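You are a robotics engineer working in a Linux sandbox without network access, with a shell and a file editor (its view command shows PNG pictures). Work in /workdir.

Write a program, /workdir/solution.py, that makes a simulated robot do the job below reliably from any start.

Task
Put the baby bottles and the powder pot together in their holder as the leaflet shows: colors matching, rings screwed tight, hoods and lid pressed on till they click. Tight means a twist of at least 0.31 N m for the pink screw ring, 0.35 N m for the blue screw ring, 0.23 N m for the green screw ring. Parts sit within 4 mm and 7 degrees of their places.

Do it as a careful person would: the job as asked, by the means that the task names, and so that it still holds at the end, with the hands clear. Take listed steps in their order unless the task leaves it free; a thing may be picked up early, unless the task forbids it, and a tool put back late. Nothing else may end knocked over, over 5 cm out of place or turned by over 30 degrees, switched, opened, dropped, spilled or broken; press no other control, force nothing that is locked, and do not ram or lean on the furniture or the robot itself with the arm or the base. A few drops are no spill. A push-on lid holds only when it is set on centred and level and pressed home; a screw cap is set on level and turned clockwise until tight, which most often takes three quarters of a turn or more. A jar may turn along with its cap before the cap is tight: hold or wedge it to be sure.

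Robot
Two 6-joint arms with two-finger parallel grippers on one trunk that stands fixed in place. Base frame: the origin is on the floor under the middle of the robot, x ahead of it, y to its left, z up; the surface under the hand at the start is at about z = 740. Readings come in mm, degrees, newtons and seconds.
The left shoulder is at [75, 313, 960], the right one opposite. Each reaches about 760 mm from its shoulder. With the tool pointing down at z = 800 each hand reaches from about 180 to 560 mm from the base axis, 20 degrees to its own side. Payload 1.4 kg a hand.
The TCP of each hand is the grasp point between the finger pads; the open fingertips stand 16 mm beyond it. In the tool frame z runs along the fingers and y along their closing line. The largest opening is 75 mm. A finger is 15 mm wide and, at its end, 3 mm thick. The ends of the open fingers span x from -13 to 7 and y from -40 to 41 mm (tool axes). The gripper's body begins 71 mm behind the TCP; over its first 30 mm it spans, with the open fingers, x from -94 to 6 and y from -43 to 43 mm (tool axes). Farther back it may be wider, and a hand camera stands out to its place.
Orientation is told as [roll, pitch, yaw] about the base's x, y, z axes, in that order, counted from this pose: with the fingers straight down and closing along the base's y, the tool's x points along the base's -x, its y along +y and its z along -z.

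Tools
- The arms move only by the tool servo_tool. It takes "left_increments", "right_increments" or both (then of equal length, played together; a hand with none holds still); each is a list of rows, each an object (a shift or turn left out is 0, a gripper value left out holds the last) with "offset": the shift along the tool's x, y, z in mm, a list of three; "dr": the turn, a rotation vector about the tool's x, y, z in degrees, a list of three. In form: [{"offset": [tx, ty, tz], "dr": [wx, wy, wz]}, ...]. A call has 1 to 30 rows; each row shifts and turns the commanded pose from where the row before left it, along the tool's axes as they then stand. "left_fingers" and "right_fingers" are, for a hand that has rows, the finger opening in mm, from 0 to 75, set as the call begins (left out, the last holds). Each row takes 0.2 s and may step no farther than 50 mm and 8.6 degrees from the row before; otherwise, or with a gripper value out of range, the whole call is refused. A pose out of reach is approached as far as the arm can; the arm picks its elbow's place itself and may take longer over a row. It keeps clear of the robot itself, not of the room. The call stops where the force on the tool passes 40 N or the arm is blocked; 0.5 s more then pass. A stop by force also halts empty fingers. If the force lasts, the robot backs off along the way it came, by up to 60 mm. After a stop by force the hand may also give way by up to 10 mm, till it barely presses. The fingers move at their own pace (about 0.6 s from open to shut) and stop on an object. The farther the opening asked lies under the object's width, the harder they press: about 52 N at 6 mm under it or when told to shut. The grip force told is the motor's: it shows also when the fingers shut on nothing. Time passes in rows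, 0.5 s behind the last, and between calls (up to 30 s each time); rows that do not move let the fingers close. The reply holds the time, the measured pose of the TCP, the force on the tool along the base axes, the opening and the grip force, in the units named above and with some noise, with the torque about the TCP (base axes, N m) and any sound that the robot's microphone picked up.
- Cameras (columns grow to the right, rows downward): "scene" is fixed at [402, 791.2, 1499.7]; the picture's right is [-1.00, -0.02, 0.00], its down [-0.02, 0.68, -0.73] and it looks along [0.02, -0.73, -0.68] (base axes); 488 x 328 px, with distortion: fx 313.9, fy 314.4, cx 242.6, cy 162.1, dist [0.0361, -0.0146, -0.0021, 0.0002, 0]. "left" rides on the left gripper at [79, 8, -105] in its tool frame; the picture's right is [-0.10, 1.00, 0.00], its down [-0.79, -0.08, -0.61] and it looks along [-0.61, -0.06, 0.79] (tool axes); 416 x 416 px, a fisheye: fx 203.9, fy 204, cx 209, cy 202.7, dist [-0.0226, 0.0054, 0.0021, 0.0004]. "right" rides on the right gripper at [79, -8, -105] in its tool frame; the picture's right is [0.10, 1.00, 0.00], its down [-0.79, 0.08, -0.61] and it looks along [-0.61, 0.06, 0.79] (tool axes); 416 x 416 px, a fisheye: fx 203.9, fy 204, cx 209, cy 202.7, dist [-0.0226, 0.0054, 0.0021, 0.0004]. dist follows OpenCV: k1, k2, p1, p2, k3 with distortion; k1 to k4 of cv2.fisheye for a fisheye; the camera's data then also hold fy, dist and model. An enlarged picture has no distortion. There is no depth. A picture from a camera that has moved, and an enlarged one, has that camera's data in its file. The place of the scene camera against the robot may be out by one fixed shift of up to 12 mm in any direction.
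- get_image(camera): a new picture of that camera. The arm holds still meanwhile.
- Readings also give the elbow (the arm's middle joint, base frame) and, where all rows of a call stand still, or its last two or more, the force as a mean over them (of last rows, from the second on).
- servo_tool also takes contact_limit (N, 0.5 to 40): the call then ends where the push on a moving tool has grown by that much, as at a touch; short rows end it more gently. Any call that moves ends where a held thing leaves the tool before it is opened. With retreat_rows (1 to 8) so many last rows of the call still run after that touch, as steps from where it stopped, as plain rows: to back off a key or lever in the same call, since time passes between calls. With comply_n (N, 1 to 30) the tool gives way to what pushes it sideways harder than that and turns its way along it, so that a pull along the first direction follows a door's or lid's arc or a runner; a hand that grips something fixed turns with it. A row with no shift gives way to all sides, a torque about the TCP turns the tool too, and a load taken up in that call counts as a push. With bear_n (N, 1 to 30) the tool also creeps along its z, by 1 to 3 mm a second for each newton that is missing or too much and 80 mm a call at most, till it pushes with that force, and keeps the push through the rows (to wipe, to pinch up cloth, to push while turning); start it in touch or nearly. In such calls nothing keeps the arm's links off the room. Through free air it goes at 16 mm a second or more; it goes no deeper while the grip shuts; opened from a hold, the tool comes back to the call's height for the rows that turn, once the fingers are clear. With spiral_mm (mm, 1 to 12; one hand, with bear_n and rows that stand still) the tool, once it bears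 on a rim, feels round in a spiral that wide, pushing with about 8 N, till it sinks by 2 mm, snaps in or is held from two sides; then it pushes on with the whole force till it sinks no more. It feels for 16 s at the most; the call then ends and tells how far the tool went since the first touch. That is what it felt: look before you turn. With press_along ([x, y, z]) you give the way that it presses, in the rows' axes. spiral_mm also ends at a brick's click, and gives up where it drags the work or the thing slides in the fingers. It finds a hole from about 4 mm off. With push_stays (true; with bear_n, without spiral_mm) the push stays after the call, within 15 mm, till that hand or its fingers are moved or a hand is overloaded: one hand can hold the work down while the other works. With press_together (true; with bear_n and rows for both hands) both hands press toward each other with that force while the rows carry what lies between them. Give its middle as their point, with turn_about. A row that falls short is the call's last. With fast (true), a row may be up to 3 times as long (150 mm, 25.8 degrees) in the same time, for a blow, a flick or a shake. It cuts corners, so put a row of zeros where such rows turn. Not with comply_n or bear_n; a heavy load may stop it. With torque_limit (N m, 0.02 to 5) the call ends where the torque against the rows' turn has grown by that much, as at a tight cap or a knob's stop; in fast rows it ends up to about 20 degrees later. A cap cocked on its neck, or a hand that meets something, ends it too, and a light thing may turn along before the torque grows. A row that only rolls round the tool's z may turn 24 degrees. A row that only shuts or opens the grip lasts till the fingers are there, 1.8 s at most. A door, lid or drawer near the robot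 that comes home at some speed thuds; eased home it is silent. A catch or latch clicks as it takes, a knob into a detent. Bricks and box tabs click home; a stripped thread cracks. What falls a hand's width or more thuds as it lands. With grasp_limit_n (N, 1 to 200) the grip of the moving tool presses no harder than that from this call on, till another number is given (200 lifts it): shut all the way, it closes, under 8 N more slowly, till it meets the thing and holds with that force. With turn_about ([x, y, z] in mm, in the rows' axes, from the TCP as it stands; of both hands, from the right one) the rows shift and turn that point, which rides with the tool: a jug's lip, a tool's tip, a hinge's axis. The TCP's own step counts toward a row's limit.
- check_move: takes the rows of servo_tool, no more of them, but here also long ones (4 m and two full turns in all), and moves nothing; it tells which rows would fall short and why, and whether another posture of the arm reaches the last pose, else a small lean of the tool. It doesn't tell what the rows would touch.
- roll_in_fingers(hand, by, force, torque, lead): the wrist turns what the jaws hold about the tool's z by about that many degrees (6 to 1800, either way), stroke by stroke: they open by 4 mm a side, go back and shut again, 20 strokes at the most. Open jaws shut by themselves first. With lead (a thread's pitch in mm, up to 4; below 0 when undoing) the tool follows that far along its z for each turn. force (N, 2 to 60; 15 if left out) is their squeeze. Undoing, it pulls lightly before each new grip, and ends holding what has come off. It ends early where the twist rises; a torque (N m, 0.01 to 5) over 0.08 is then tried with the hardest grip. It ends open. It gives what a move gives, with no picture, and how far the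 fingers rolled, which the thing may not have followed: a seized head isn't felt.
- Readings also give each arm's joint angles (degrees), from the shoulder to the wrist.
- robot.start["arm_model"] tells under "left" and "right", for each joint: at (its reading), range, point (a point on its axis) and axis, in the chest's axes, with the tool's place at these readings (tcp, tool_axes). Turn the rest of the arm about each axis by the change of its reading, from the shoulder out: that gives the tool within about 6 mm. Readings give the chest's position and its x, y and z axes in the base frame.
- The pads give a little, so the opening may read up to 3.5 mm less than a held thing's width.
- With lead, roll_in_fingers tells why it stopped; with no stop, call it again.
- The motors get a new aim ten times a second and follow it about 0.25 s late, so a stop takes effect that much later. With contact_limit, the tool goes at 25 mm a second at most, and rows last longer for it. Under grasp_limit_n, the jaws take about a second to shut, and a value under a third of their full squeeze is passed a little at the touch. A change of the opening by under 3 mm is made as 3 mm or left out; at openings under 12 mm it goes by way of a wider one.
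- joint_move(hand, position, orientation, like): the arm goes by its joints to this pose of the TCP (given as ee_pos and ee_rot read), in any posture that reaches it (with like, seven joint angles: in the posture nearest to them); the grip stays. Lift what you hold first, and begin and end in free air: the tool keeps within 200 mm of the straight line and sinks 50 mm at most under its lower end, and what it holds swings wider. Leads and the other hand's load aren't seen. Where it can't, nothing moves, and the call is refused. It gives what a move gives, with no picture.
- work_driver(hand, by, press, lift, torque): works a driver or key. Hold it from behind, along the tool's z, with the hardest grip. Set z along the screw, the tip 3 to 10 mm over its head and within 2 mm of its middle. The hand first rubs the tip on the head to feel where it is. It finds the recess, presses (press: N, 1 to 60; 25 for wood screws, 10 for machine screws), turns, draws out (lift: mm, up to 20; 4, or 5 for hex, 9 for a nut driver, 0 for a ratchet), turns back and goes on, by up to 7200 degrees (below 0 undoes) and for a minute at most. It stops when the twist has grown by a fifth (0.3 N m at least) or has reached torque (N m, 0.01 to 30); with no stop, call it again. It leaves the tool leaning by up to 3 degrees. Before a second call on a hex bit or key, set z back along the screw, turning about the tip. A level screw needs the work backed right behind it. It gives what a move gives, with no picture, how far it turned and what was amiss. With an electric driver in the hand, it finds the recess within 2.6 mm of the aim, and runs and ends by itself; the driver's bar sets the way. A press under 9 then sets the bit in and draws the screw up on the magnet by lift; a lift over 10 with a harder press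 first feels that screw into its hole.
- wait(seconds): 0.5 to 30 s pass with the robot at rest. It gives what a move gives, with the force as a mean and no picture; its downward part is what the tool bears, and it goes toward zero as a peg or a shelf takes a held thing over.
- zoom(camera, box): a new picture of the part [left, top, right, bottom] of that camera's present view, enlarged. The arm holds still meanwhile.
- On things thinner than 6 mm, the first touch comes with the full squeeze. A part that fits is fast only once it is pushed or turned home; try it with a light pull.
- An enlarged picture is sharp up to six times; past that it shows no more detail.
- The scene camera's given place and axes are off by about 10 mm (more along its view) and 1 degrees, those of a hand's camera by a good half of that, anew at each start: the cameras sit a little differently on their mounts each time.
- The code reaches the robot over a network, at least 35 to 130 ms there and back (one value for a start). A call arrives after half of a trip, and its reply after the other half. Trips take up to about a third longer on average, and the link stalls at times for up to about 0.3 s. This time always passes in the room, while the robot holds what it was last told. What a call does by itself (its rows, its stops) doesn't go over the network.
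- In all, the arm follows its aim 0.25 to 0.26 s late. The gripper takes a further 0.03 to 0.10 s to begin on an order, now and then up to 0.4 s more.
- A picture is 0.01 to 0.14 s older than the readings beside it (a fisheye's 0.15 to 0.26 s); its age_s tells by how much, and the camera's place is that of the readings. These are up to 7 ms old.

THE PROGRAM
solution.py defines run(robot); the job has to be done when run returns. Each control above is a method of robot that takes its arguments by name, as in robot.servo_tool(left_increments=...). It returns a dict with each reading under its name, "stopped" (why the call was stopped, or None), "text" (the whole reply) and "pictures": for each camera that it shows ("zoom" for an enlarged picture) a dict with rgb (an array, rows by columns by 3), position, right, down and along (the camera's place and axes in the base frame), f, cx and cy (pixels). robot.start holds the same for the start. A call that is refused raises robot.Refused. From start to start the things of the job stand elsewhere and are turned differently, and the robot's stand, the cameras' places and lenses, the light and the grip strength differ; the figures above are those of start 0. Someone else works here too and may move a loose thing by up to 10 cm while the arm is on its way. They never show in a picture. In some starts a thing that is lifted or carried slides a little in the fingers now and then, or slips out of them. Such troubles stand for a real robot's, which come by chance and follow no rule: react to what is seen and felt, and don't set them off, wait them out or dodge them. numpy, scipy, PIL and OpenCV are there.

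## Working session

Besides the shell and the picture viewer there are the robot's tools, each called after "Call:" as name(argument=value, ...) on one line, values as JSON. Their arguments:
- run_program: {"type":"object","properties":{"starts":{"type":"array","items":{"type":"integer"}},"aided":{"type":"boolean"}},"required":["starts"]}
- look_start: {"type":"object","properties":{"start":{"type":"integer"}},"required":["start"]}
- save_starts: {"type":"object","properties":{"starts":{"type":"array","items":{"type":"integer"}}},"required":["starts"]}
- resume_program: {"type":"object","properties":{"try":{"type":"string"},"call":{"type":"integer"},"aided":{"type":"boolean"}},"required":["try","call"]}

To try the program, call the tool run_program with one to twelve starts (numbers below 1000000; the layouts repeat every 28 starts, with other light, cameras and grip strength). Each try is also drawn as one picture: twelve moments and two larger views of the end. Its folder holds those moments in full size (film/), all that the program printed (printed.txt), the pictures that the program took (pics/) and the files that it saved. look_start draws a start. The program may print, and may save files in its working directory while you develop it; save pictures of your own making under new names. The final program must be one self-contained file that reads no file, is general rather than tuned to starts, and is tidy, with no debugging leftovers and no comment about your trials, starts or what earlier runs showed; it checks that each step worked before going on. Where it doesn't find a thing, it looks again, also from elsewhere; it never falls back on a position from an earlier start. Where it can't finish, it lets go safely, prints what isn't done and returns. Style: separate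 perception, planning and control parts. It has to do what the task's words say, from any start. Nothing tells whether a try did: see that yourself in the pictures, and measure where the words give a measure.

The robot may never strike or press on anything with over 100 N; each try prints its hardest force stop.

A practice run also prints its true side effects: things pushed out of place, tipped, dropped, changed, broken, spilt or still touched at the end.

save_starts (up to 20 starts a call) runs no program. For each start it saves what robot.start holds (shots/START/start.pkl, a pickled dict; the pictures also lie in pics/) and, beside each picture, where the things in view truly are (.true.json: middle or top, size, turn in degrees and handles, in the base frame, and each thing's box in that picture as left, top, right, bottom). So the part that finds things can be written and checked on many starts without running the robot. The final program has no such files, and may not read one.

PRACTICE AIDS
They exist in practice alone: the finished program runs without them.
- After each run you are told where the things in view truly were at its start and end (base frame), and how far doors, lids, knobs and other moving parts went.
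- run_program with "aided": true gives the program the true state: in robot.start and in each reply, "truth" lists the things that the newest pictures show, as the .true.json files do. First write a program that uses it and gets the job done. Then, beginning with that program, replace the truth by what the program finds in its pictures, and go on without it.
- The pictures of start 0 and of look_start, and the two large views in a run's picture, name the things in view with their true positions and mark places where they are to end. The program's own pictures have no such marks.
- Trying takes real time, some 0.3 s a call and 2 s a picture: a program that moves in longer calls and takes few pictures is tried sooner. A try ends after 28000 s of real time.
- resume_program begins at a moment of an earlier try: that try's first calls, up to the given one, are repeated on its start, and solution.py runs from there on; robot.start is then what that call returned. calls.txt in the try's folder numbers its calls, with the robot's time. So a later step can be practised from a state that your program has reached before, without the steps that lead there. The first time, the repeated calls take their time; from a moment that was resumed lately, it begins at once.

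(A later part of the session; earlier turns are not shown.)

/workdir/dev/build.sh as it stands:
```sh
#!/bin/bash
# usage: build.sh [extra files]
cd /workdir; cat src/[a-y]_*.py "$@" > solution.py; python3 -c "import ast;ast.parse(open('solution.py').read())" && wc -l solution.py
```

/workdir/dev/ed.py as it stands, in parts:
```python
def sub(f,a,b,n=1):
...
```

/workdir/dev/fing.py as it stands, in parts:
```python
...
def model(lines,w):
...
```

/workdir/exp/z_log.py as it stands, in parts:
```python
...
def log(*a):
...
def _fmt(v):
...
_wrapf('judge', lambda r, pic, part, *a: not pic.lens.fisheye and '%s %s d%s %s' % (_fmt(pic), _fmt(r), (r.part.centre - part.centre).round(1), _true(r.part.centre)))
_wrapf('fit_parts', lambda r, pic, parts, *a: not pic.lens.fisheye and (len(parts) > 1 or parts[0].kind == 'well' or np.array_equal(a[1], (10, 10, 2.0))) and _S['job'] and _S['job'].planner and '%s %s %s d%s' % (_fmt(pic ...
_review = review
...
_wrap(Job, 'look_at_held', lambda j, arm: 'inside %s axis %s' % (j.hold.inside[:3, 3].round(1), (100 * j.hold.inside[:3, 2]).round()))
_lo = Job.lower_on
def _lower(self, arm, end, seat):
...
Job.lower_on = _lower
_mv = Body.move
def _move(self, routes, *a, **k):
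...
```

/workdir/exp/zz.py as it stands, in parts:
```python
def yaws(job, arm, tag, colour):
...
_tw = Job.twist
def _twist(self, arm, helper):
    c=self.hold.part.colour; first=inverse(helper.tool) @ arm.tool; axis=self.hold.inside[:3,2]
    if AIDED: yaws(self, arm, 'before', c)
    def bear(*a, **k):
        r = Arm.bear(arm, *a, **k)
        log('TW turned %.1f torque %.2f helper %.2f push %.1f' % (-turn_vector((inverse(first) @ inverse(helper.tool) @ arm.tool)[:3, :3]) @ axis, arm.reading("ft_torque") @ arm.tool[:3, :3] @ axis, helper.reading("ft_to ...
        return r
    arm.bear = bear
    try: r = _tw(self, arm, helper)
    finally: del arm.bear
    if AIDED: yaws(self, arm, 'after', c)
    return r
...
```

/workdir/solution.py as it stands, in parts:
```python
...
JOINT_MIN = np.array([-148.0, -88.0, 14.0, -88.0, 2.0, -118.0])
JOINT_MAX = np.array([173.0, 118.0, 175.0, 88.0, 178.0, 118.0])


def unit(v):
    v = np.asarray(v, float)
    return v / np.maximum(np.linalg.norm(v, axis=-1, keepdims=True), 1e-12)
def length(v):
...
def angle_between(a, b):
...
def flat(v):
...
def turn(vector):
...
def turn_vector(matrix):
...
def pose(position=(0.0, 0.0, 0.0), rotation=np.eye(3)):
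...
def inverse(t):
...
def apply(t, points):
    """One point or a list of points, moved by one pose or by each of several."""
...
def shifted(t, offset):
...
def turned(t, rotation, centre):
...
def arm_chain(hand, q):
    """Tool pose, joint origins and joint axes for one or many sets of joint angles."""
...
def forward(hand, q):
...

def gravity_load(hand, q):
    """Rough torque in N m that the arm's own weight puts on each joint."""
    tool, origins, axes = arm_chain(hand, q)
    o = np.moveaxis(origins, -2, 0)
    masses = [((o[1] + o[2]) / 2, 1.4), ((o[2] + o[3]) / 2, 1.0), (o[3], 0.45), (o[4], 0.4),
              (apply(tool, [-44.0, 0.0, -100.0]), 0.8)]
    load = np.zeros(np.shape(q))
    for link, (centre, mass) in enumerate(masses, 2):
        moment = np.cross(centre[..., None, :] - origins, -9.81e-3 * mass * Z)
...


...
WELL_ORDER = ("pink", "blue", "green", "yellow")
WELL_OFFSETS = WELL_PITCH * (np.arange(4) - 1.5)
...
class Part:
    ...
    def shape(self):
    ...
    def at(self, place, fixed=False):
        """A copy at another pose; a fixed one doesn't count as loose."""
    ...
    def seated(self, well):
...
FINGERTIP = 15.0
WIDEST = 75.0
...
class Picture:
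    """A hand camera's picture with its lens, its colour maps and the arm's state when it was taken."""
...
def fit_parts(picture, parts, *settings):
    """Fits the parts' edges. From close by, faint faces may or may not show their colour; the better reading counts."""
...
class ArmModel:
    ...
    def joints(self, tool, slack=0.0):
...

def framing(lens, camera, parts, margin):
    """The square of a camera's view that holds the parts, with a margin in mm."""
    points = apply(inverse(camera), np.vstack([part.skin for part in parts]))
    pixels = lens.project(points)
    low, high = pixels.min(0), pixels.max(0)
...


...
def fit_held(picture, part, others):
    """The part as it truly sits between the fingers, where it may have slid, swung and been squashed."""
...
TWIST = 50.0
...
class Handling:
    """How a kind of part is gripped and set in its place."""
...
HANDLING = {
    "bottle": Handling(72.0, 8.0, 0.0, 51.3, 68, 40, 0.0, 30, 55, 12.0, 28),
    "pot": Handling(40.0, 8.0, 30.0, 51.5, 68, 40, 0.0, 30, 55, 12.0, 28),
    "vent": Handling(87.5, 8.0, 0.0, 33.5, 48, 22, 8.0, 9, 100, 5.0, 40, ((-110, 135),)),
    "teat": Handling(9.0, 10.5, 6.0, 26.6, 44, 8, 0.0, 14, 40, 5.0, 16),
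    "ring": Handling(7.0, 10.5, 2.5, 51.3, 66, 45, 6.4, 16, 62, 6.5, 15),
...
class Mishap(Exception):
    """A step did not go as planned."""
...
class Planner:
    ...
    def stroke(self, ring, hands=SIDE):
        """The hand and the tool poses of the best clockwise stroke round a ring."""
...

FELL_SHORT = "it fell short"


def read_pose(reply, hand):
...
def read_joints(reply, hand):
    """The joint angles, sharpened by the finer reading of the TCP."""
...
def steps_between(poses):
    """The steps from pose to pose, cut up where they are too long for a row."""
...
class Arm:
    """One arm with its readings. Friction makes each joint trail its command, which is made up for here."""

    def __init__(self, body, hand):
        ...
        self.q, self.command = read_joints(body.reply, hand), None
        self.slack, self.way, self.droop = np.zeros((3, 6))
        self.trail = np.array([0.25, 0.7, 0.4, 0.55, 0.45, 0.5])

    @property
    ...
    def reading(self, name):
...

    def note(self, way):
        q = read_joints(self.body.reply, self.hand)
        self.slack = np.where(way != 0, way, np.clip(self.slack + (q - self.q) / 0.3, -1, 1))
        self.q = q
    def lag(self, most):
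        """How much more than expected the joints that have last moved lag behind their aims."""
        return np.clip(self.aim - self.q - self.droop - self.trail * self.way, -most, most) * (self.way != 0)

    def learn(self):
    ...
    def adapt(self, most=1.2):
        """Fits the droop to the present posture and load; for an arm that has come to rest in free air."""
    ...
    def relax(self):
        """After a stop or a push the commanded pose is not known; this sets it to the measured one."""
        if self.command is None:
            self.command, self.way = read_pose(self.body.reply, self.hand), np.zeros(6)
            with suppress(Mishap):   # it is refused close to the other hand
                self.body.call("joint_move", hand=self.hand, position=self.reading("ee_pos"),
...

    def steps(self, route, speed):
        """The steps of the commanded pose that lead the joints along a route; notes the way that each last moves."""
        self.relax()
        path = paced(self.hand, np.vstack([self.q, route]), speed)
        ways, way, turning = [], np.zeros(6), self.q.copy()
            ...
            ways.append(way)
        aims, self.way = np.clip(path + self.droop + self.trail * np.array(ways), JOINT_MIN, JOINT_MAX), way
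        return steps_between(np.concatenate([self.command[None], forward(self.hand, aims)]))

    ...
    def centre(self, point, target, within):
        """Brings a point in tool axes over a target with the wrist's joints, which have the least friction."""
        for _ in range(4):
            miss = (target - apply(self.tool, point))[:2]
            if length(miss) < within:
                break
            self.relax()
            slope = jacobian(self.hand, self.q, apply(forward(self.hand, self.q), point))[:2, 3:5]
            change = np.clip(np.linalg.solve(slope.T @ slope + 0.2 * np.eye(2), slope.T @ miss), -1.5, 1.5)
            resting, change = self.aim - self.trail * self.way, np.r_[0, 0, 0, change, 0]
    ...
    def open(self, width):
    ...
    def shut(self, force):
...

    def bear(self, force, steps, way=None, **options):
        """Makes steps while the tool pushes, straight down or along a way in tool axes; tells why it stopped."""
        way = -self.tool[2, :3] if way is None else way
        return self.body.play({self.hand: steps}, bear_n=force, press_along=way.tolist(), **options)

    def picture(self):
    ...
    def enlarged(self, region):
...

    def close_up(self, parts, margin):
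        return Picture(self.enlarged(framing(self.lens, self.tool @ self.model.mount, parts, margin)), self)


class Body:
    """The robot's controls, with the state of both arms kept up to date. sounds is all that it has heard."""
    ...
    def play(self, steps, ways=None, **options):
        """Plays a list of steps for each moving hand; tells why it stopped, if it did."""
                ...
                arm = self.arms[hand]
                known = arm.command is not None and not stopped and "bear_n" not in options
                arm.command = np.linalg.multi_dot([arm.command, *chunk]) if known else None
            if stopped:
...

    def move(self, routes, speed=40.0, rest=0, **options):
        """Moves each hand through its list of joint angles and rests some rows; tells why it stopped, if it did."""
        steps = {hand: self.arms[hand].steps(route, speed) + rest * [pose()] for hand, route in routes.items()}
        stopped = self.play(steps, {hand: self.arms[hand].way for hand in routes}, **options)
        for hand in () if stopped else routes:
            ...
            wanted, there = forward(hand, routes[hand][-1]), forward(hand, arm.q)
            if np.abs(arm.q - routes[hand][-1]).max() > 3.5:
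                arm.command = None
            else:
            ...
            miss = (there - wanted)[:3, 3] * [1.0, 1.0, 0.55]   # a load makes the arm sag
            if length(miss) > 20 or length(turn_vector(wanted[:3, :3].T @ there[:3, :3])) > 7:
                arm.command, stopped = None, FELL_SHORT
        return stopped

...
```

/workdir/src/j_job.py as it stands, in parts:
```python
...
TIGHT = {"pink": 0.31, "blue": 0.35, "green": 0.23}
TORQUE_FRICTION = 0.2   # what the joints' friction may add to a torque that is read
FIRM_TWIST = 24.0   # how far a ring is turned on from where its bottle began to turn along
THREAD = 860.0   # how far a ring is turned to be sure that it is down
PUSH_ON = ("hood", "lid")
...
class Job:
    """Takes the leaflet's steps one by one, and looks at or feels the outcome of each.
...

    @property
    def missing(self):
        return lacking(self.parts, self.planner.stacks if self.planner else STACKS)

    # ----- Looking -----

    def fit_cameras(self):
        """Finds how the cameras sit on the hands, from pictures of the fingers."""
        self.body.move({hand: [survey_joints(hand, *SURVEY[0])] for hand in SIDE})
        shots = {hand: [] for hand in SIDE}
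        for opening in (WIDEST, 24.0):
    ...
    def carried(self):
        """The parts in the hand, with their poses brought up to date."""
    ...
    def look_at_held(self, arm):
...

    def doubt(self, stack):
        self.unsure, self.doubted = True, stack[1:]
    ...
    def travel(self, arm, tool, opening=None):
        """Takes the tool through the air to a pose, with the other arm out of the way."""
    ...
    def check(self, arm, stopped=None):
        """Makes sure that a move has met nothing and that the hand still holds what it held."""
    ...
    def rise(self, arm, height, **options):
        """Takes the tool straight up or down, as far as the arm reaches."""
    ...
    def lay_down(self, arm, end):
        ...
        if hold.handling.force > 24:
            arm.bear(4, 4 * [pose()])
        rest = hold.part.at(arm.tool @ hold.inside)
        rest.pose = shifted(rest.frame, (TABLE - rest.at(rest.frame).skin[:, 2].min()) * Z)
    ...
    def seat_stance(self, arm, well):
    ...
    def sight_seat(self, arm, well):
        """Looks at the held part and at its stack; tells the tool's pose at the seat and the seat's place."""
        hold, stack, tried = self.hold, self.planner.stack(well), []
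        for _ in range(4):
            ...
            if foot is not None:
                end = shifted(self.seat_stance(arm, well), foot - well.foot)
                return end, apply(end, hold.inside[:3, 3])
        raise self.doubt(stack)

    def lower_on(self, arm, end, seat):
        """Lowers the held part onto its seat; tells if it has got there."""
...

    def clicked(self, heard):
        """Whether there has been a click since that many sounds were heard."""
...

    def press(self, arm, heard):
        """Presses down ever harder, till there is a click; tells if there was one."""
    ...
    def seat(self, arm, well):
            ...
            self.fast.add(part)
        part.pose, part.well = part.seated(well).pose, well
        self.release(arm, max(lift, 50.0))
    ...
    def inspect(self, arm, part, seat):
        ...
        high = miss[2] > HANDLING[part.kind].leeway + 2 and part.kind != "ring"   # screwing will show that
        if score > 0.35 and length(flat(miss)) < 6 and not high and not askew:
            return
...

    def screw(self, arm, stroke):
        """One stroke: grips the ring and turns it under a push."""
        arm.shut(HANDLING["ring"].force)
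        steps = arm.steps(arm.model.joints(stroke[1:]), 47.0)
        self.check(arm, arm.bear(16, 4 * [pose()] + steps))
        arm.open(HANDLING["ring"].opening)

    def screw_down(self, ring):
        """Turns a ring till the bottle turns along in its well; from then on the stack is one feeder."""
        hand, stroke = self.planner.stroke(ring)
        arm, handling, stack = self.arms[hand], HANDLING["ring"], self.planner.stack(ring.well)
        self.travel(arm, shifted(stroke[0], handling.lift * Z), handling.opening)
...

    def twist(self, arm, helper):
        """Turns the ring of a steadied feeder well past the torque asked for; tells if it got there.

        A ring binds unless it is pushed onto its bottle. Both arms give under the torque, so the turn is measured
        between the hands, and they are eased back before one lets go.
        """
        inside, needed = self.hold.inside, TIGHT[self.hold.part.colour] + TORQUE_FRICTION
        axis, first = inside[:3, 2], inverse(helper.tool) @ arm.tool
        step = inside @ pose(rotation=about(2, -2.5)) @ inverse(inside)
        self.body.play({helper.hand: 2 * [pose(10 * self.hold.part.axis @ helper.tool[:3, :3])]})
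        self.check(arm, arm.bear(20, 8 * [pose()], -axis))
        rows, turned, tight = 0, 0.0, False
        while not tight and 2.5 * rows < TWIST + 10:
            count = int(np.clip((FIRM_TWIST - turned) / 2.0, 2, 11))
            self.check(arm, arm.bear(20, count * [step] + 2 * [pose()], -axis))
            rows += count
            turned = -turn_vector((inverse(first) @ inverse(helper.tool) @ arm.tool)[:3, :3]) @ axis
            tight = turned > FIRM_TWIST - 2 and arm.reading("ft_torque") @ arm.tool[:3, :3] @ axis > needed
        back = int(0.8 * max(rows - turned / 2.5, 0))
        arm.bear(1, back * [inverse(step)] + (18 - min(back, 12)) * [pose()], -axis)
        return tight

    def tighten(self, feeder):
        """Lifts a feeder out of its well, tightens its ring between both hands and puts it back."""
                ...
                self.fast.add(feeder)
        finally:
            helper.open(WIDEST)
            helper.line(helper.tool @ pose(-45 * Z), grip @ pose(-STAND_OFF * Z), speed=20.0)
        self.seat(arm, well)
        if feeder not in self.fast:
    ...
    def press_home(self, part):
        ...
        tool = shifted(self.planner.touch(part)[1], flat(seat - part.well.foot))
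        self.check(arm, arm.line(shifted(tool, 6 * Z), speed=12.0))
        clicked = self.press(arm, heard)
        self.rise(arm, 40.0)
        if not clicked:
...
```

```bash
cd /workdir/dev; cp -r ../src ../src_051; cat ed.py; cat > e_1.py <<'E'
from ed import sub
sub('a', '''JOINT_MAX = np.array([173.0, 118.0, 175.0, 88.0, 178.0, 118.0])
''', '''JOINT_MAX = np.array([173.0, 118.0, 175.0, 88.0, 178.0, 118.0])
# Degrees per N m by which a joint gives: unseen by its motor, and in all with the motor's soft control.
FLEX = np.array([0.06, 0.06, 0.07, 0.5, 0.5, 0.5])
GIVE = FLEX + np.degrees(1 / np.array([80.0, 80.0, 80.0, 10.0, 10.0, 10.0]))
''')
sub('a', '''def gravity_load(hand, q):''', '''def joint_torques(hand, q, point, force, torque=0.0):
    """What the joints bear, in N m, when the tool exerts a force at a point in its own axes, and a torque."""
    tool, origins, axes = arm_chain(hand, q)
    return np.sum((np.cross(apply(tool, point)[..., None, :] - origins, 1e-3 * force) + torque) * axes, -1)


def gravity_load(hand, q):''')

sub('i', '''FELL_SHORT = "it fell short"
''', '''FELL_SHORT = "it fell short"
IDLE = np.zeros((3, 3))
''')
sub('i', '''    """One arm with its readings. Friction makes each joint trail its command, which is made up for here."""
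''', '''    """One arm with its readings. Its joints trail their aims by friction, droop, and give under the tool's effort.

    All three are made up for here. An effort is a point in tool axes, a force exerted there, and a torque.
    """
''')
sub('i', '''        self.slack, self.way, self.droop = np.zeros((3, 6))
''', '''        self.slack, self.way, self.droop = np.zeros((3, 6))
        self.effort = IDLE
''')
sub('i', '''    def note(self, way):
        q = read_joints(self.body.reply, self.hand)
''', '''    def torques(self, q):
        return joint_torques(self.hand, q, *self.effort)

    def note(self, way):
        q = read_joints(self.body.reply, self.hand) - FLEX * self.torques(self.q)
''')
sub('i', '''        return np.clip(self.aim - self.q - self.droop - self.trail * self.way, -most, most) * (self.way != 0)
''', '''        surprise = np.clip(self.aim - self.q - self.droop - self.trail * self.way, -most, most)
        return surprise * (self.way != 0) * (self.effort is IDLE)
''')
sub('i', '''        """After a stop or a push the commanded pose is not known; this sets it to the measured one."""
        if self.command is None:
            self.command, self.way = read_pose(self.body.reply, self.hand), np.zeros(6)
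''', '''        """Ends the tool's effort. After a stop the commanded pose is not known; it is set to the measured one then."""
        if self.command is not None and self.effort is not IDLE:
            self.body.exert({self.hand: IDLE})
        if self.command is None:
            self.command, self.way, self.effort = read_pose(self.body.reply, self.hand), np.zeros(6), IDLE
''')
sub('i', '''    def steps(self, route, speed):
        """The steps of the commanded pose that lead the joints along a route; notes the way that each last moves."""
        self.relax()
''', '''    def exerting(self, effort):
        """The steps of the commanded pose that change the tool's effort where it stands."""
        if self.command is None:
            self.relax()
        before, self.effort = self.torques(self.q), effort
        aims = self.aim + np.linspace(0, 1, 5)[:, None] * GIVE * (self.torques(self.q) - before)
        aims = np.clip(aims[1:], JOINT_MIN, JOINT_MAX)
        return steps_between(np.concatenate([self.command[None], forward(self.hand, aims)]))

    def steps(self, route, speed, pushing):
        """The steps of the commanded pose that lead the joints along a route; notes the way that each last moves."""
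        if self.command is None or not pushing:
            self.relax()
''')
sub('i', '''        aims, self.way = np.clip(path + self.droop + self.trail * np.array(ways), JOINT_MIN, JOINT_MAX), way
''', '''        aims = path + self.droop + self.trail * np.array(ways) + GIVE * self.torques(path)
        aims, self.way = np.clip(aims, JOINT_MIN, JOINT_MAX), way
''')
sub('i', '''        """Brings a point in tool axes over a target with the wrist's joints, which have the least friction."""
        for _ in range(4):
            miss = (target - apply(self.tool, point))[:2]
            if length(miss) < within:
                break
''', '''        """Brings a point in tool axes over a target with the wrist's joints, which have the least friction."""
        before = np.inf
        for _ in range(4):
            miss = (target - apply(self.tool, point))[:2]
            if not within < length(miss) < before + 0.7:
                break
            before = length(miss)
''')
sub('i', '''    def bear(self, force, steps, way=None, **options):
        """Makes steps while the tool pushes, straight down or along a way in tool axes; tells why it stopped."""
        way = -self.tool[2, :3] if way is None else way
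        return self.body.play({self.hand: steps}, bear_n=force, press_along=way.tolist(), **options)
''', '''    def push(self, point, force):
        """Pushes straight down at a point in tool axes, which has to be in touch; tells why it stopped, if it did."""
        return self.body.exert({self.hand: (point, -force * Z, 0.0)})
''')
sub('i', '''                known = arm.command is not None and not stopped and "bear_n" not in options
''', '''                known = arm.command is not None and not stopped
''')
sub('i', '''    def move(self, routes, speed=40.0, rest=0, **options):
        """Moves each hand through its list of joint angles and rests some rows; tells why it stopped, if it did."""
        steps = {hand: self.arms[hand].steps(route, speed) + rest * [pose()] for hand, route in routes.items()}
''', '''    def exert(self, efforts):
        """Changes the effort of each given hand; tells why it stopped, if it did."""
        return self.play({hand: self.arms[hand].exerting(effort) + 2 * [pose()] for hand, effort in efforts.items()})

    def move(self, routes, speed=40.0, rest=0, pushing=False, **options):
        """Moves each hand through its list of joint angles and rests some rows; tells why it stopped, if it did."""
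        steps = {hand: self.arms[hand].steps(route, speed, pushing) + rest * [pose()] for hand, route in routes.items()}
''')
sub('i', '''            if np.abs(arm.q - routes[hand][-1]).max() > 3.5:
''', '''            if np.abs(arm.q - routes[hand][-1]).max() > 3.5 and not pushing:
''')
sub('i', '''            if length(miss) > 20 or length(turn_vector(wanted[:3, :3].T @ there[:3, :3])) > 7:
                arm.command, stopped = None, FELL_SHORT
''', '''            if length(miss) > 20 or length(turn_vector(wanted[:3, :3].T @ there[:3, :3])) > 7 + 5 * pushing:
                arm.command, stopped = None, FELL_SHORT
''')

sub('h', '''    @property
    def skin(self):
        """The load's surface in tool axes; a well stands for the whole holder."""
        along_holder = WELL_OFFSETS - WELL_OFFSETS[WELL_ORDER.index(self.part.colour)] if self.part.kind == "well" else [0]
        return np.vstack([apply(self.inside, self.part.shape.skin + offset * X) for offset in along_holder])
''', '''    @property
    def foot(self):
        return self.inside[:3, 3]

    @property
    def skin(self):
        """The load's surface in tool axes; a well stands for the whole holder."""
        offsets = WELL_OFFSETS - WELL_OFFSETS[WELL_ORDER.index(self.part.colour)] if self.part.kind == "well" else [0]
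        return np.vstack([apply(self.inside, self.part.shape.skin + offset * X) for offset in offsets])
''')
sub('h', '''    "teat": Handling(9.0, 10.5, 6.0, 26.6, 44, 8, 0.0''', '''    "teat": Handling(9.0, 10.5, 6.0, 26.6, 44, 4, 0.0''')

sub('g', '''def framing(lens, camera, parts, margin):
    """The square of a camera's view that holds the parts, with a margin in mm."""
    points = apply(inverse(camera), np.vstack([part.skin for part in parts]))
''', '''def framing(lens, camera, parts, margin, floor):
    """The square of a camera's view that holds what of the parts lies over a height, with a margin in mm."""
    points = np.vstack([part.skin for part in parts])
    points = apply(inverse(camera), points[points[:, 2] > floor])
''')
sub('i', '''    def close_up(self, parts, margin):
        return Picture(self.enlarged(framing(self.lens, self.tool @ self.model.mount, parts, margin)), self)
''', '''    def close_up(self, parts, margin, floor=0.0):
        return Picture(self.enlarged(framing(self.lens, self.tool @ self.model.mount, parts, margin, floor)), self)
''')

sub('j', '''TORQUE_FRICTION = 0.2   # what the joints' friction may add to a torque that is read
FIRM_TWIST = 24.0   # how far a ring is turned on from where its bottle began to turn along
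''', '''RING_PUSH = 18.0   # a ring binds unless it is pushed onto its bottle
''')
sub('j', '''    def doubt(self, stack):''', '''    def look_at_seat(self, arm, well, seat):
        """The seat's place as it is seen from just over it, in one picture with the held part."""
        hold, stack = self.hold, self.planner.stack(well)
        self.carried()
        offset = seat - hold.part.seated(well).foot - hold.handling.early * Z
        shown = [part.at(shifted(part.pose, offset)) for part in stack[1:] or stack]
        picture = arm.close_up([hold.part, *shown], 8, seat[2] - 55)
        others = self.planner.others(*stack[1:] or stack, hold.part)
        found, score = fit_held(picture, hold.part, others + shown)
        if score > 0.5:
            hold.inside = inverse(arm.tool) @ found.pose
        fit = fit_parts(picture, shown, 6.0, (4, 4, 2.0), 0.0, others + self.carried())
        return apply(fit.motion, seat) if fit.quality > 0.45 else seat

    def doubt(self, stack):''')
sub('j', '''            arm.bear(4, 4 * [pose()])
''', '''            arm.push(hold.foot, 5)
''')
sub('j', '''        """Looks at the held part and at its stack; tells the tool's pose at the seat and the seat's place."""
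''', '''        """Looks at the held part and at its stack; tells the tool's pose at the seat."""
''')
sub('j', '''                end = shifted(self.seat_stance(arm, well), foot - well.foot)
                return end, apply(end, hold.inside[:3, 3])
''', '''                return shifted(self.seat_stance(arm, well), foot - well.foot)
''')
import re
s=open('../src/j_job.py').read()
a=s.index('    def lower_on(self'); b=s.index('    def clicked(self')
s=s[:a]+'''    def lower_on(self, arm, well, end, aside):
        """Lowers the held part onto its seat, or that far aside of it; tells the seat's place."""
        hold, handling, kind = self.hold, self.hold.handling, self.hold.part.kind
        seat = apply(end, hold.foot)
        self.travel(arm, shifted(end, handling.lift * Z))
        self.check(arm, arm.line(shifted(end, handling.gate * Z), speed=10.0, rest=2))
        arm.adapt(0.8)
        seat = self.look_at_seat(arm, well, seat)
        point = apply(hold.inside, hold.part.shape.centre * (kind == "vent"))
        arm.centre(point, seat + aside * unit(flat(arm.tool[:3, 0])), 0.7)
        self.check(arm, arm.line(shifted(arm.tool, (seat - apply(arm.tool, hold.foot))[2] * Z), speed=6.0, rest=1))
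        if kind in ("vent", "teat"):
            self.look_at_held(arm)
        else:
            self.check(arm, arm.push(hold.foot, 5))
        return seat

    def is_down(self, arm, seat):
        there = arm.tool @ self.hold.inside
        return there[2, 3] - seat[2] < self.hold.handling.leeway and angle_between(there[:3, 2], Z) < 12

'''+s[b:]
a=s.index('    def press(self'); b=s.index('        part.pose, part.well = part.seated(well).pose, well')
s=s[:a]+'''    def press(self, arm, point, heard):
        """Presses down ever harder at a point in tool axes, till there is a click; tells if there was one."""
        first = apply(arm.tool, point)
        for force in (11, 17, 22, 27, 32):
            strayed = length((apply(arm.tool, point) - first) * [1.0, 1.0, 0.5]) > 8
            if self.clicked(heard) or strayed or arm.push(point, force):
                break
        arm.relax()
        return self.clicked(heard)

    def seat(self, arm, well):
        """Sets what the hand holds in its place, and presses it home if it is a hood or the lid."""
        part, lift, heard = self.hold.part, self.hold.handling.lift, len(self.body.sounds)
        for aside in (0.0, 0.0, 2.0, -2.0):
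            seat = self.lower_on(arm, well, self.sight_seat(arm, well), aside)
            if self.is_down(arm, seat) or part.kind in PUSH_ON and self.clicked(heard):
                break
            self.rise(arm, lift)
        else:
            raise Mishap("it does not go into its place")
        if part.kind in PUSH_ON and self.press(arm, self.hold.foot, heard):
            self.fast.add(part)
'''+s[b:]
a=s.index('    def screw(self'); b=s.index('    def screw_down(self')
s=s[:a]+'''    def screw(self, arm, stroke):
        """One stroke: grips the ring and turns it under a push."""
        handling = HANDLING["ring"]
        arm.shut(handling.force)
        if abs(arm.opening - handling.width) > 4:
            raise Mishap("the fingers did not get hold of it")
        self.check(arm, arm.push(handling.depth * Z, RING_PUSH))
        self.check(arm, arm.move(arm.model.joints(stroke[1:]), 47.0, pushing=True))
        arm.open(handling.opening)

'''+s[b:]
a=s.index('    def twist(self'); b=s.index('    def tighten(self')
s=s[:a]+'''    def twist(self, arm, helper):
        """Turns the ring of a steadied feeder well past the torque asked for; tells if it got there.

        The joints' friction adds to the torque read at the ring and takes from that read at the bottle.
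        """
        feeder, = self.carried()
        axis, centre, torque = feeder.axis, feeder.centre, 1.6 * TIGHT[feeder.colour] + 0.1
        first, turn_done, felt = arm.tool, 0.0, 0.0
        self.check(arm, self.body.exert({own.hand: (apply(inverse(own.tool), centre), way * RING_PUSH * axis,
                                                    way * torque * axis) for own, way in ((arm, -1), (helper, 1))}))
        for _ in range(int(TWIST / 5)):
            goal = turned(first, turn(-min(turn_done + 6, TWIST) * axis), centre)
            self.check(arm, arm.line(goal, speed=12.0, rest=2, pushing=True))
            turn_done = -turn_vector(arm.tool[:3, :3] @ first[:3, :3].T) @ axis
            felt = np.subtract(arm.reading("ft_torque"), helper.reading("ft_torque")) @ axis / 2
            if felt > torque:
                break
        self.body.exert({arm.hand: IDLE, helper.hand: IDLE})
        return felt > 0.85 * torque

'''+s[b:]
open('../src/j_job.py','w').write(s)
sub('j', '''        self.check(arm, arm.line(shifted(tool, 6 * Z), speed=12.0))
        clicked = self.press(arm, heard)
''', '''        self.check(arm, arm.line(tool, speed=10.0))
        clicked = self.press(arm, FINGERTIP * Z, heard)
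''')
sub('j', 'length(flat(miss)) < 6 and not high', 'length(flat(miss)) < 10 and not high')
sub('j', '''        finally:
            helper.open(WIDEST)
''', '''        finally:
            self.body.exert({arm.hand: IDLE, helper.hand: IDLE})
            helper.open(WIDEST)
''')
sub('j', '''                break
        self.body.exert({arm.hand: IDLE, helper.hand: IDLE})
        return felt''', '''                break
        return felt''')
E
PYTHONPATH=. python3 e_1.py
cd ..; python3 - <<'E'
s=open('exp/z_log.py').read()
a=s.index('_lo = Job.lower_on'); b=s.index('_mv = Body.move')
s=s[:a]+'''_lo = Job.is_down
def _lower(self, arm, seat):
    r = _lo(self, arm, seat); log('  is_down', r); log('  lowered', ((arm.tool @ self.hold.inside)[:3, 3] - seat).round(1)); return r
Job.is_down = _lower
_ls = Job.look_at_seat
def _look_at_seat(self, arm, well, seat):
    n = _S['pics']; r = _ls(self, arm, well, seat); log('GATE pic%d' % n, self.hold.part.kind, 'prior', seat.round(2).tolist(), 'd', (r - seat).round(1)); return r
Job.look_at_seat = _look_at_seat
_ex = Body.exert
def _exert(self, efforts):
    r = _ex(self, efforts)
    for h, e in efforts.items():
        a = self.arms[h]; log('. push', h[0], '%.0f' % length(e[1]), _fmt(a.tool), 'F', a.reading('ft_force'), 'w', a.opening, self.reply.get('heard') or '', r or '')
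    return r
Body.exert = _exert
'''+s[b:]
s=s.replace("np.array_equal(a[1], (10, 10, 2.0)))","np.array_equal(a[1], (10, 10, 2.0)) or np.array_equal(a[1], (4, 4, 2.0)))")
open('exp/z_log.py','w').write(s)
s=open('exp/zz.py').read()
a=s.index('    def bear('); b=s.index("    if AIDED: yaws(self, arm, 'after'")
s=s[:a]+'''    ax=self.hold.part.axis; t0=arm.tool
    def line(*a, **k):
        r = Arm.line(arm, *a, **k)
        log('TW rel %.1f torque %.2f helper %.2f push %.1f moved' % (-turn_vector((inverse(first) @ inverse(helper.tool) @ arm.tool)[:3, :3]) @ axis, arm.reading("ft_torque") @ ax, helper.reading("ft_torque") @ ax, arm.reading("ft_force") @ ax), (arm.tool-t0)[:3,3].round(), helper.opening, r)
        return r
    arm.line = line
    try: r = _tw(self, arm, helper)
    finally: del arm.line
'''+s[b:]
s+='''
_sc = Job.screw
def _screw(self, arm, stroke):
    def move(*a, **k):
        r = Arm.move(arm, *a, **k); log('SCREW end', (arm.tool-stroke[-1])[:3,3].round(1), turn_vector(stroke[-1][:3,:3].T@arm.tool[:3,:3]).round(1), 'F', arm.reading('ft_force'), 'M', arm.reading('ft_torque'), arm.opening, r); return r
    arm.move = move
    try: _sc(self, arm, stroke)
    finally: del arm.move
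Job.screw = _screw
'''
open('exp/zz.py','w').write(s)
E
dev/build.sh exp/z_log.py exp/zz.py; python3 -m pyflakes solution.py 2>/dev/null | head; grep -n "bear" solution.py | grep -v bearing
```

```text
def sub(f,a,b,n=1):
    f={'a':'a_geometry','b':'b_models','c':'c_vision','d':'d_calibration','e':'e_search','f':'f_room','g':'g_closeup','h':'h_plan','i':'i_control','j':'j_job'}.get(f) and '/workdir/src/%s.py'%{'a':'a_geometry','b':'b_models','c':'c_vision','d':'d_calibration','e':'e_search','f':'f_room','g':'g_closeup','h':'h_plan','i':'i_control','j':'j_job'}[f] or f
    s=open(f).read(); assert s.count(a)==n,(f,a,s.count(a)); open(f,'w').write(s.replace(a,b))
2862 solution.py
200:    """What the joints bear, in N m, when the tool exerts a force at a point in its own axes, and a torque."""
240:    painted lists the profile's segments that bear the part's colour (all, if left out), faint those on which it
```

Call:
run_program(starts=[3,4,20], aided=true)

```text
start 3: the program ran to its end; ended at 1742 s after 995 calls; force stops 0; side effects: none; picture: runs/052_start3/film.png
truly, at the start (base frame, mm): bottle holder middle [468.0, -47.0, 757.0], turned -90.0 degrees; pink baby bottle middle [393.0, 165.0, 796.0], turned 122.0 degrees; vent tube middle [567.0, -251.0, 752.0], turned -117.0 degrees; rubber teat middle [605.0, -86.0, 758.0], turned 21.0 degrees; blue baby bottle middle [399.0, 267.0, 796.0], turned -141.0 degrees; vent tube middle [616.0, 11.0, 752.0], turned -76.0 degrees; rubber teat middle [341.0, -29.0, 758.0], turned 72.0 degrees; green baby bottle middle [590.0, 386.0, 796.0], turned 150.0 degrees; vent tube middle [310.0, -401.0, 752.0], turned 135.0 degrees; rubber teat middle [299.0, -114.0, 758.0], turned 170.0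 degrees; milk powder pot middle [557.0, 170.0, 770.0], turned 99.0 degrees; pink screw ring middle [324.0, -258.0, 751.0], turned -10.0 degrees; pink bottle hood middle [370.0, 417.0, 762.0], turned -103.0 degrees; blue screw ring middle [740.0, -336.0, 751.0], turned 82.0 degrees; blue bottle hood middle [339.0, 56.0, 762.0], turned 17.0 degrees; green screw ring middle [442.0, -309.0, 751.0], turned -43.0 degrees
truly, at the end (base frame, mm): bottle holder middle [298.0, -21.0, 757.0], turned -90.0 degrees; pink baby bottle middle [299.0, 100.0, 804.0], turned -160.0 degrees; blue baby bottle middle [297.0, 20.0, 804.0], turned 17.0 degrees; green baby bottle middle [298.0, -62.0, 804.0], turned 171.0 degrees; rubber teat middle [298.0, -64.0, 883.0], turned -173.0 degrees; milk powder pot middle [297.0, -140.0, 778.0], turned 29.0 degrees; pink screw ring middle [299.0, 100.0, 860.0], turned 169.0 degrees; pink bottle hood middle [299.0, 100.0, 885.0], turned -104.0 degrees; blue screw ring middle [297.0, 20.0, 860.0], turned 10.0 degrees; blue bottle hood middle [297.0, 20.0, 885.0], turned 12.0 degrees; green screw ring middle [298.0, -62.0, 860.0], turned 96.0 degrees; green bottle hood middle [298.0, -62.0, 885.0], turned -1.0 degrees; pot lid middle [297.0, -140.0, 807.0], turned 112.0 degrees; cocoa spray button middle [519.0, 550.0, 952.0], slid to -0.0 (shut 0.0, open 4.0); cocoa spray collar middle [519.0, 550.0, 937.0], turned to 0.0 degrees (shut 0.0, open 35.0); thumb nut middle [359.0, 600.0, 748.0], turned 180.0 degrees
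truly, parts that move: cocoa spray button slides from 0 (shut) to 4 (open) mm: -0 at the start, -0 to -0 on the way, -0 at the end; cocoa spray collar turns from 0 (shut) to 35 (open) degrees: 0 at the start, 0 to 0 on the way, 0 at the end
cream pot: it slipped out of the fingers
amber teat: the fingers did not get hold of it
pink ring: it does not go into its place
All parts are in their places, tight and clicked.
time 1742 calls 995 cpu 219

start 4: the program ran to its end; ended at 1685 s after 881 calls; force stops 0; side effects: none; picture: runs/052_start4/film.png
truly, at the start (base frame, mm): bottle holder middle [477.0, -186.0, 757.0], turned -91.0 degrees; pink baby bottle middle [608.0, 154.0, 796.0], turned -29.0 degrees; vent tube middle [564.0, -143.0, 752.0], turned 174.0 degrees; rubber teat middle [379.0, -110.0, 758.0], turned -137.0 degrees; blue baby bottle middle [638.0, -23.0, 796.0], turned -93.0 degrees; vent tube middle [394.0, -298.0, 752.0], turned -165.0 degrees; rubber teat middle [370.0, -428.0, 758.0], turned 66.0 degrees; green baby bottle middle [610.0, -211.0, 796.0], turned -175.0 degrees; vent tube middle [642.0, -580.0, 752.0], turned -95.0 degrees; rubber teat middle [370.0, -345.0, 758.0], turned -73.0 degrees; milk powder pot middle [333.0, -9.0, 770.0], turned 114.0 degrees; pink screw ring middle [623.0, -392.0, 751.0], turned -37.0 degrees; pink bottle hood middle [477.0, 99.0, 762.0], turned 62.0 degrees; blue screw ring middle [366.0, -532.0, 751.0], turned -170.0 degrees; blue bottle hood middle [540.0, 236.0, 762.0], turned 172.0 degrees; green screw ring middle [305.0, -274.0, 751.0], turned 86.0 degrees
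truly, at the end (base frame, mm): bottle holder middle [477.0, -186.0, 757.0], turned -91.0 degrees; pink baby bottle middle [480.0, -66.0, 804.0], turned -79.0 degrees; blue baby bottle middle [479.0, -147.0, 804.0], turned -115.0 degrees; green baby bottle middle [477.0, -226.0, 804.0], turned -134.0 degrees; rubber teat middle [478.0, -148.0, 883.0], turned -63.0 degrees; milk powder pot middle [476.0, -306.0, 778.0], turned 114.0 degrees; pink screw ring middle [480.0, -66.0, 860.0], turned 32.0 degrees; pink bottle hood middle [480.0, -66.0, 885.0], turned 64.0 degrees; blue screw ring middle [479.0, -147.0, 860.0], turned -39.0 degrees; blue bottle hood middle [479.0, -147.0, 885.0], turned 172.0 degrees; green screw ring middle [477.0, -226.0, 860.0], turned -116.0 degrees; green bottle hood middle [477.0, -226.0, 885.0], turned 124.0 degrees; pot lid middle [476.0, -306.0, 807.0], turned -158.0 degrees; thumb nut middle [359.0, 450.0, 748.0], turned 180.0 degrees; thumb nut middle [359.0, 520.0, 748.0], turned 180.0 degrees; cocoa spray button middle [519.0, 400.0, 952.0], slid to -0.0 (shut 0.0, open 4.0)
truly, parts that move: cocoa spray button slides from 0 (shut) to 4 (open) mm: -0 at the start, -0 to -0 on the way, -0 at the end
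blue bottle: it is not where it was seen before
teal vent: it is not where it was seen before
teal vent: the hand does not get to it
teal vent: the hand does not get to it
teal vent: the hand does not get to it
teal vent: the hand does not get to it
All parts are in their places, tight and clicked.
time 1685 calls 881 cpu 271

start 20: the program ran to its end; ended at 1342 s after 762 calls; force stops 0; side effects: none; picture: runs/052_start20/film.png
truly, at the start (base frame, mm): bottle holder middle [393.0, -203.0, 757.0], turned -89.0 degrees; pink baby bottle middle [376.0, 174.0, 796.0], turned -142.0 degrees; vent tube middle [565.0, -282.0, 752.0], turned -114.0 degrees; rubber teat middle [244.0, -109.0, 758.0], turned 109.0 degrees; blue baby bottle middle [345.0, 16.0, 796.0], turned -98.0 degrees; vent tube middle [441.0, -524.0, 756.0], turned -123.0 degrees; rubber teat middle [389.0, -434.0, 758.0], turned 12.0 degrees; green baby bottle middle [290.0, 112.0, 796.0], turned -101.0 degrees; vent tube middle [564.0, -497.0, 752.0], turned -172.0 degrees; rubber teat middle [321.0, -574.0, 758.0], turned -122.0 degrees; milk powder pot middle [515.0, -174.0, 770.0], turned 19.0 degrees; pink screw ring middle [595.0, -593.0, 751.0], turned 151.0 degrees; pink bottle hood middle [523.0, 172.0, 762.0], turned -131.0 degrees; blue screw ring middle [308.0, -444.0, 751.0], turned 37.0 degrees; blue bottle hood middle [266.0, 12.0, 762.0], turned -115.0 degrees; green screw ring middle [272.0, -333.0, 751.0], turned 86.0 degrees
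truly, at the end (base frame, mm): bottle holder middle [392.0, -204.0, 757.0], turned -89.0 degrees; pink baby bottle middle [390.0, -82.0, 804.0], turned -92.0 degrees; rubber teat middle [390.0, -82.0, 883.0], turned 117.0 degrees; blue baby bottle middle [393.0, -164.0, 804.0], turned -113.0 degrees; green baby bottle middle [395.0, -244.0, 804.0], turned -61.0 degrees; rubber teat middle [394.0, -245.0, 883.0], turned -91.0 degrees; milk powder pot middle [395.0, -323.0, 779.0], turned 19.0 degrees; pink screw ring middle [390.0, -82.0, 860.0], turned -37.0 degrees; pink bottle hood middle [390.0, -82.0, 885.0], turned -159.0 degrees; blue screw ring middle [393.0, -164.0, 860.0], turned 171.0 degrees; blue bottle hood middle [393.0, -164.0, 885.0], turned -116.0 degrees; green screw ring middle [395.0, -244.0, 860.0], turned -123.0 degrees; green bottle hood middle [395.0, -244.0, 885.0], turned 11.0 degrees; pot lid middle [395.0, -323.0, 807.0], turned 60.0 degrees; cocoa spray button middle [469.0, 400.0, 952.0], slid to -0.0 (shut 0.0, open 4.0); cocoa spray collar middle [469.0, 400.0, 937.0], turned to 0.0 degrees (shut 0.0, open 35.0)
truly, parts that move: cocoa spray collar turns from 0 (shut) to 35 (open) degrees: 0 at the start, 0 to 0 on the way, 0 at the end; cocoa spray button slides from 0 (shut) to 4 (open) mm: -0 at the start, -0 to -0 on the way, -0 at the end
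amber teat: it does not sit right
All parts are in their places, tight and clicked.
time 1342 calls 762 cpu 173
```

```bash
cd /workdir; grep -h -E "TW |TRUE|twist ->" runs/052_start3/log.txt | cut -c13-140 | sed 's/  */ /g'; python3 dev/rel2.py '052*' | cut -c1-220; python3 dev/stat.py 052 | grep lowered
```

```text
 TRUE before ring [394.0, -46.0, 926.0] tilt 44/44 yaw 107.0/166.0 rel 59.0
 TW rel 6.0 torque 0.50 helper -0.42 push 14.8 moved [-2. 1. -0.] 51.2 None
 TW rel 10.8 torque 0.53 helper -0.43 push 18.3 moved [-1. 1. -2.] 51.4 None
 twist -> True 
 TRUE after ring [394.0, -46.0, 923.0] tilt 44/44 yaw 94.0/165.0 rel 71.0
 TRUE before ring [390.0, -30.0, 928.0] tilt 43/43 yaw -173.0/-158.0 rel 15.0
 TW rel 6.6 torque 0.38 helper -0.38 push 19.1 moved [-2. 2. 1.] 50.8 None
 TW rel 11.6 torque 0.52 helper -0.50 push 17.3 moved [-2. 2. -1.] 50.6 None
 TW rel 15.7 torque 0.69 helper -0.60 push 18.0 moved [-1. 2. -1.] 50.4 None
 twist -> True 
 TRUE after ring [389.0, -28.0, 927.0] tilt 43/43 yaw 175.0/-162.0 rel 23.0
 TRUE before ring [384.0, -31.0, 920.0] tilt 43/43 yaw 18.0/16.0 rel 358.0
 TW rel 6.4 torque 0.50 helper -0.50 push 16.9 moved [-2. -1. -0.] 50.4 None
 TW rel 11.3 torque 0.71 helper -0.65 push 21.0 moved [-2. -0. 1.] 50.4 None
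 twist -> True 
 TRUE after ring [383.0, -31.0, 920.0] tilt 42/42 yaw 11.0/16.0 rel 5.0
052_start20 pink first 68.0 0(z62)@p165 231(z56)@p168 237(z56)@p173
052_start20 blue first 190.0 0(z62)@p123 230(z56)@p126 246(z56)@p131
052_start20 green first 179.0 0(z62)@p142 234(z56)@p145 243(z56)@p150
052_start3 pink first 148.0 0(z62)@p199 231(z56)@p202 243(z56)@p207
052_start3 blue first 125.0 0(z62)@p222 231(z56)@p225 243(z56)@p230
052_start3 green first 194.0 0(z62)@p162 233(z56)@p165 242(z56)@p170
052_start4 pink first 2.0 0(z62)@p198 233(z56)@p201 248(z57)@p206
052_start4 blue first 42.0 0(z62)@p160 230(z56)@p163 243(z56)@p168
052_start4 green first 100.0 0(z62)@p179 233(z56)@p182 243(z56)@p187
pot lowered 2 2 2
bottle lowered 2 3 3 2 2 2 3 1 3
vent lowered 4 2 4 2 3 3 -0 -0 1
teat lowered -3 2 8! 1 4 -8 4 6! 7! 5! 3 2 2 1
ring lowered -1 -0 0 0 13! 13! 13! 10! 0 2 0 1 1
feeder lowered 3 3 3 4 1 1 3 3 3
lid lowered 1 10! 2 3
hood lowered 2 9! 2 4 1 2 3 3 4 2
```

```bash
cd /workdir; grep -h -E "TRUE|twist ->" runs/052_start{4,20}/log.txt | sed -E 's/.*(before|after).*rel/\1/; s/.*twist//' | tr '\n' ' '; grep -h SCREW runs/052_start4/log.txt | cut -c13-150 | sed 's/  */ /g' | head -12
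```

```text
before 282.0  -> True  after 291.0 before 324.0  -> True  after 336.0 before 243.0  -> True  after 265.0 before 59.0  -> True  after 70.0 before 53.0  -> True  after 69.0 before 304.0  -> True  after 308.0  SCREW end [ 2.2 0.9 -2.7] [ 0. -0.2 -0.4] F [-2.1, -0.5, 18.5] M [0.0, -0.24, 0.07] 51.4 None
 SCREW end [ 4.8 0.5 -1. ] [-0.4 -0.6 -0.1] F [-2.8, -1.5, 17.5] M [0.06, -0.31, 0.06] 51.4 None
 SCREW end [ 5.2 1.1 -1. ] [-0.7 -0.4 -0.2] F [-0.4, -0.3, 19.2] M [0.17, -0.19, 0.02] 51.1 None
 SCREW end [2.6 0.2 0.8] [-0.1 -0.4 -1.1] F [0.3, -1.2, 18.7] M [0.07, -0.04, 0.07] 50.9 None
 SCREW end [2.5 0.3 0.9] [-0.2 -0.5 -0.8] F [1.6, -0.1, 16.0] M [0.02, -0.06, 0.17] 50.9 None
 SCREW end [ 1.2 1.4 -1.6] [-0.2 -0.1 -1. ] F [0.9, -0.4, 18.4] M [-0.14, -0.01, 0.04] 50.9 None
 SCREW end [ 5.1 2. -3.1] [-0.8 0. -0.3] F [-0.7, -1.1, 16.2] M [0.16, -0.23, 0.07] 50.9 None
 SCREW end [ 3.7 1. -1.8] [-0.7 0. -0.7] F [-1.1, -0.8, 18.0] M [0.11, -0.28, 0.03] 50.6 None
 SCREW end [ 4.5 2.7 -1.1] [-1. 0.4 -0.8] F [-1.5, -0.1, 22.1] M [0.05, -0.26, 0.07] 50.6 None
 SCREW end [3.2 2.6 0.3] [-0.7 -0.2 -1.4] F [0.8, 1.8, 18.4] M [-0.16, -0.06, 0.16] 50.4 None
 SCREW end [ 3.5 0.8 -6.2] [ 0.1 0.1 -0.2] F [-2.3, -2.9, 16.3] M [0.22, -0.27, 0.09] 51.1 None
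 SCREW end [ 4.2 -2.4 0.1] [-0.2 -0.6 0. ] F [-1.5, -3.0, 19.2] M [0.16, 0.1, 0.01] 50.4 None
```

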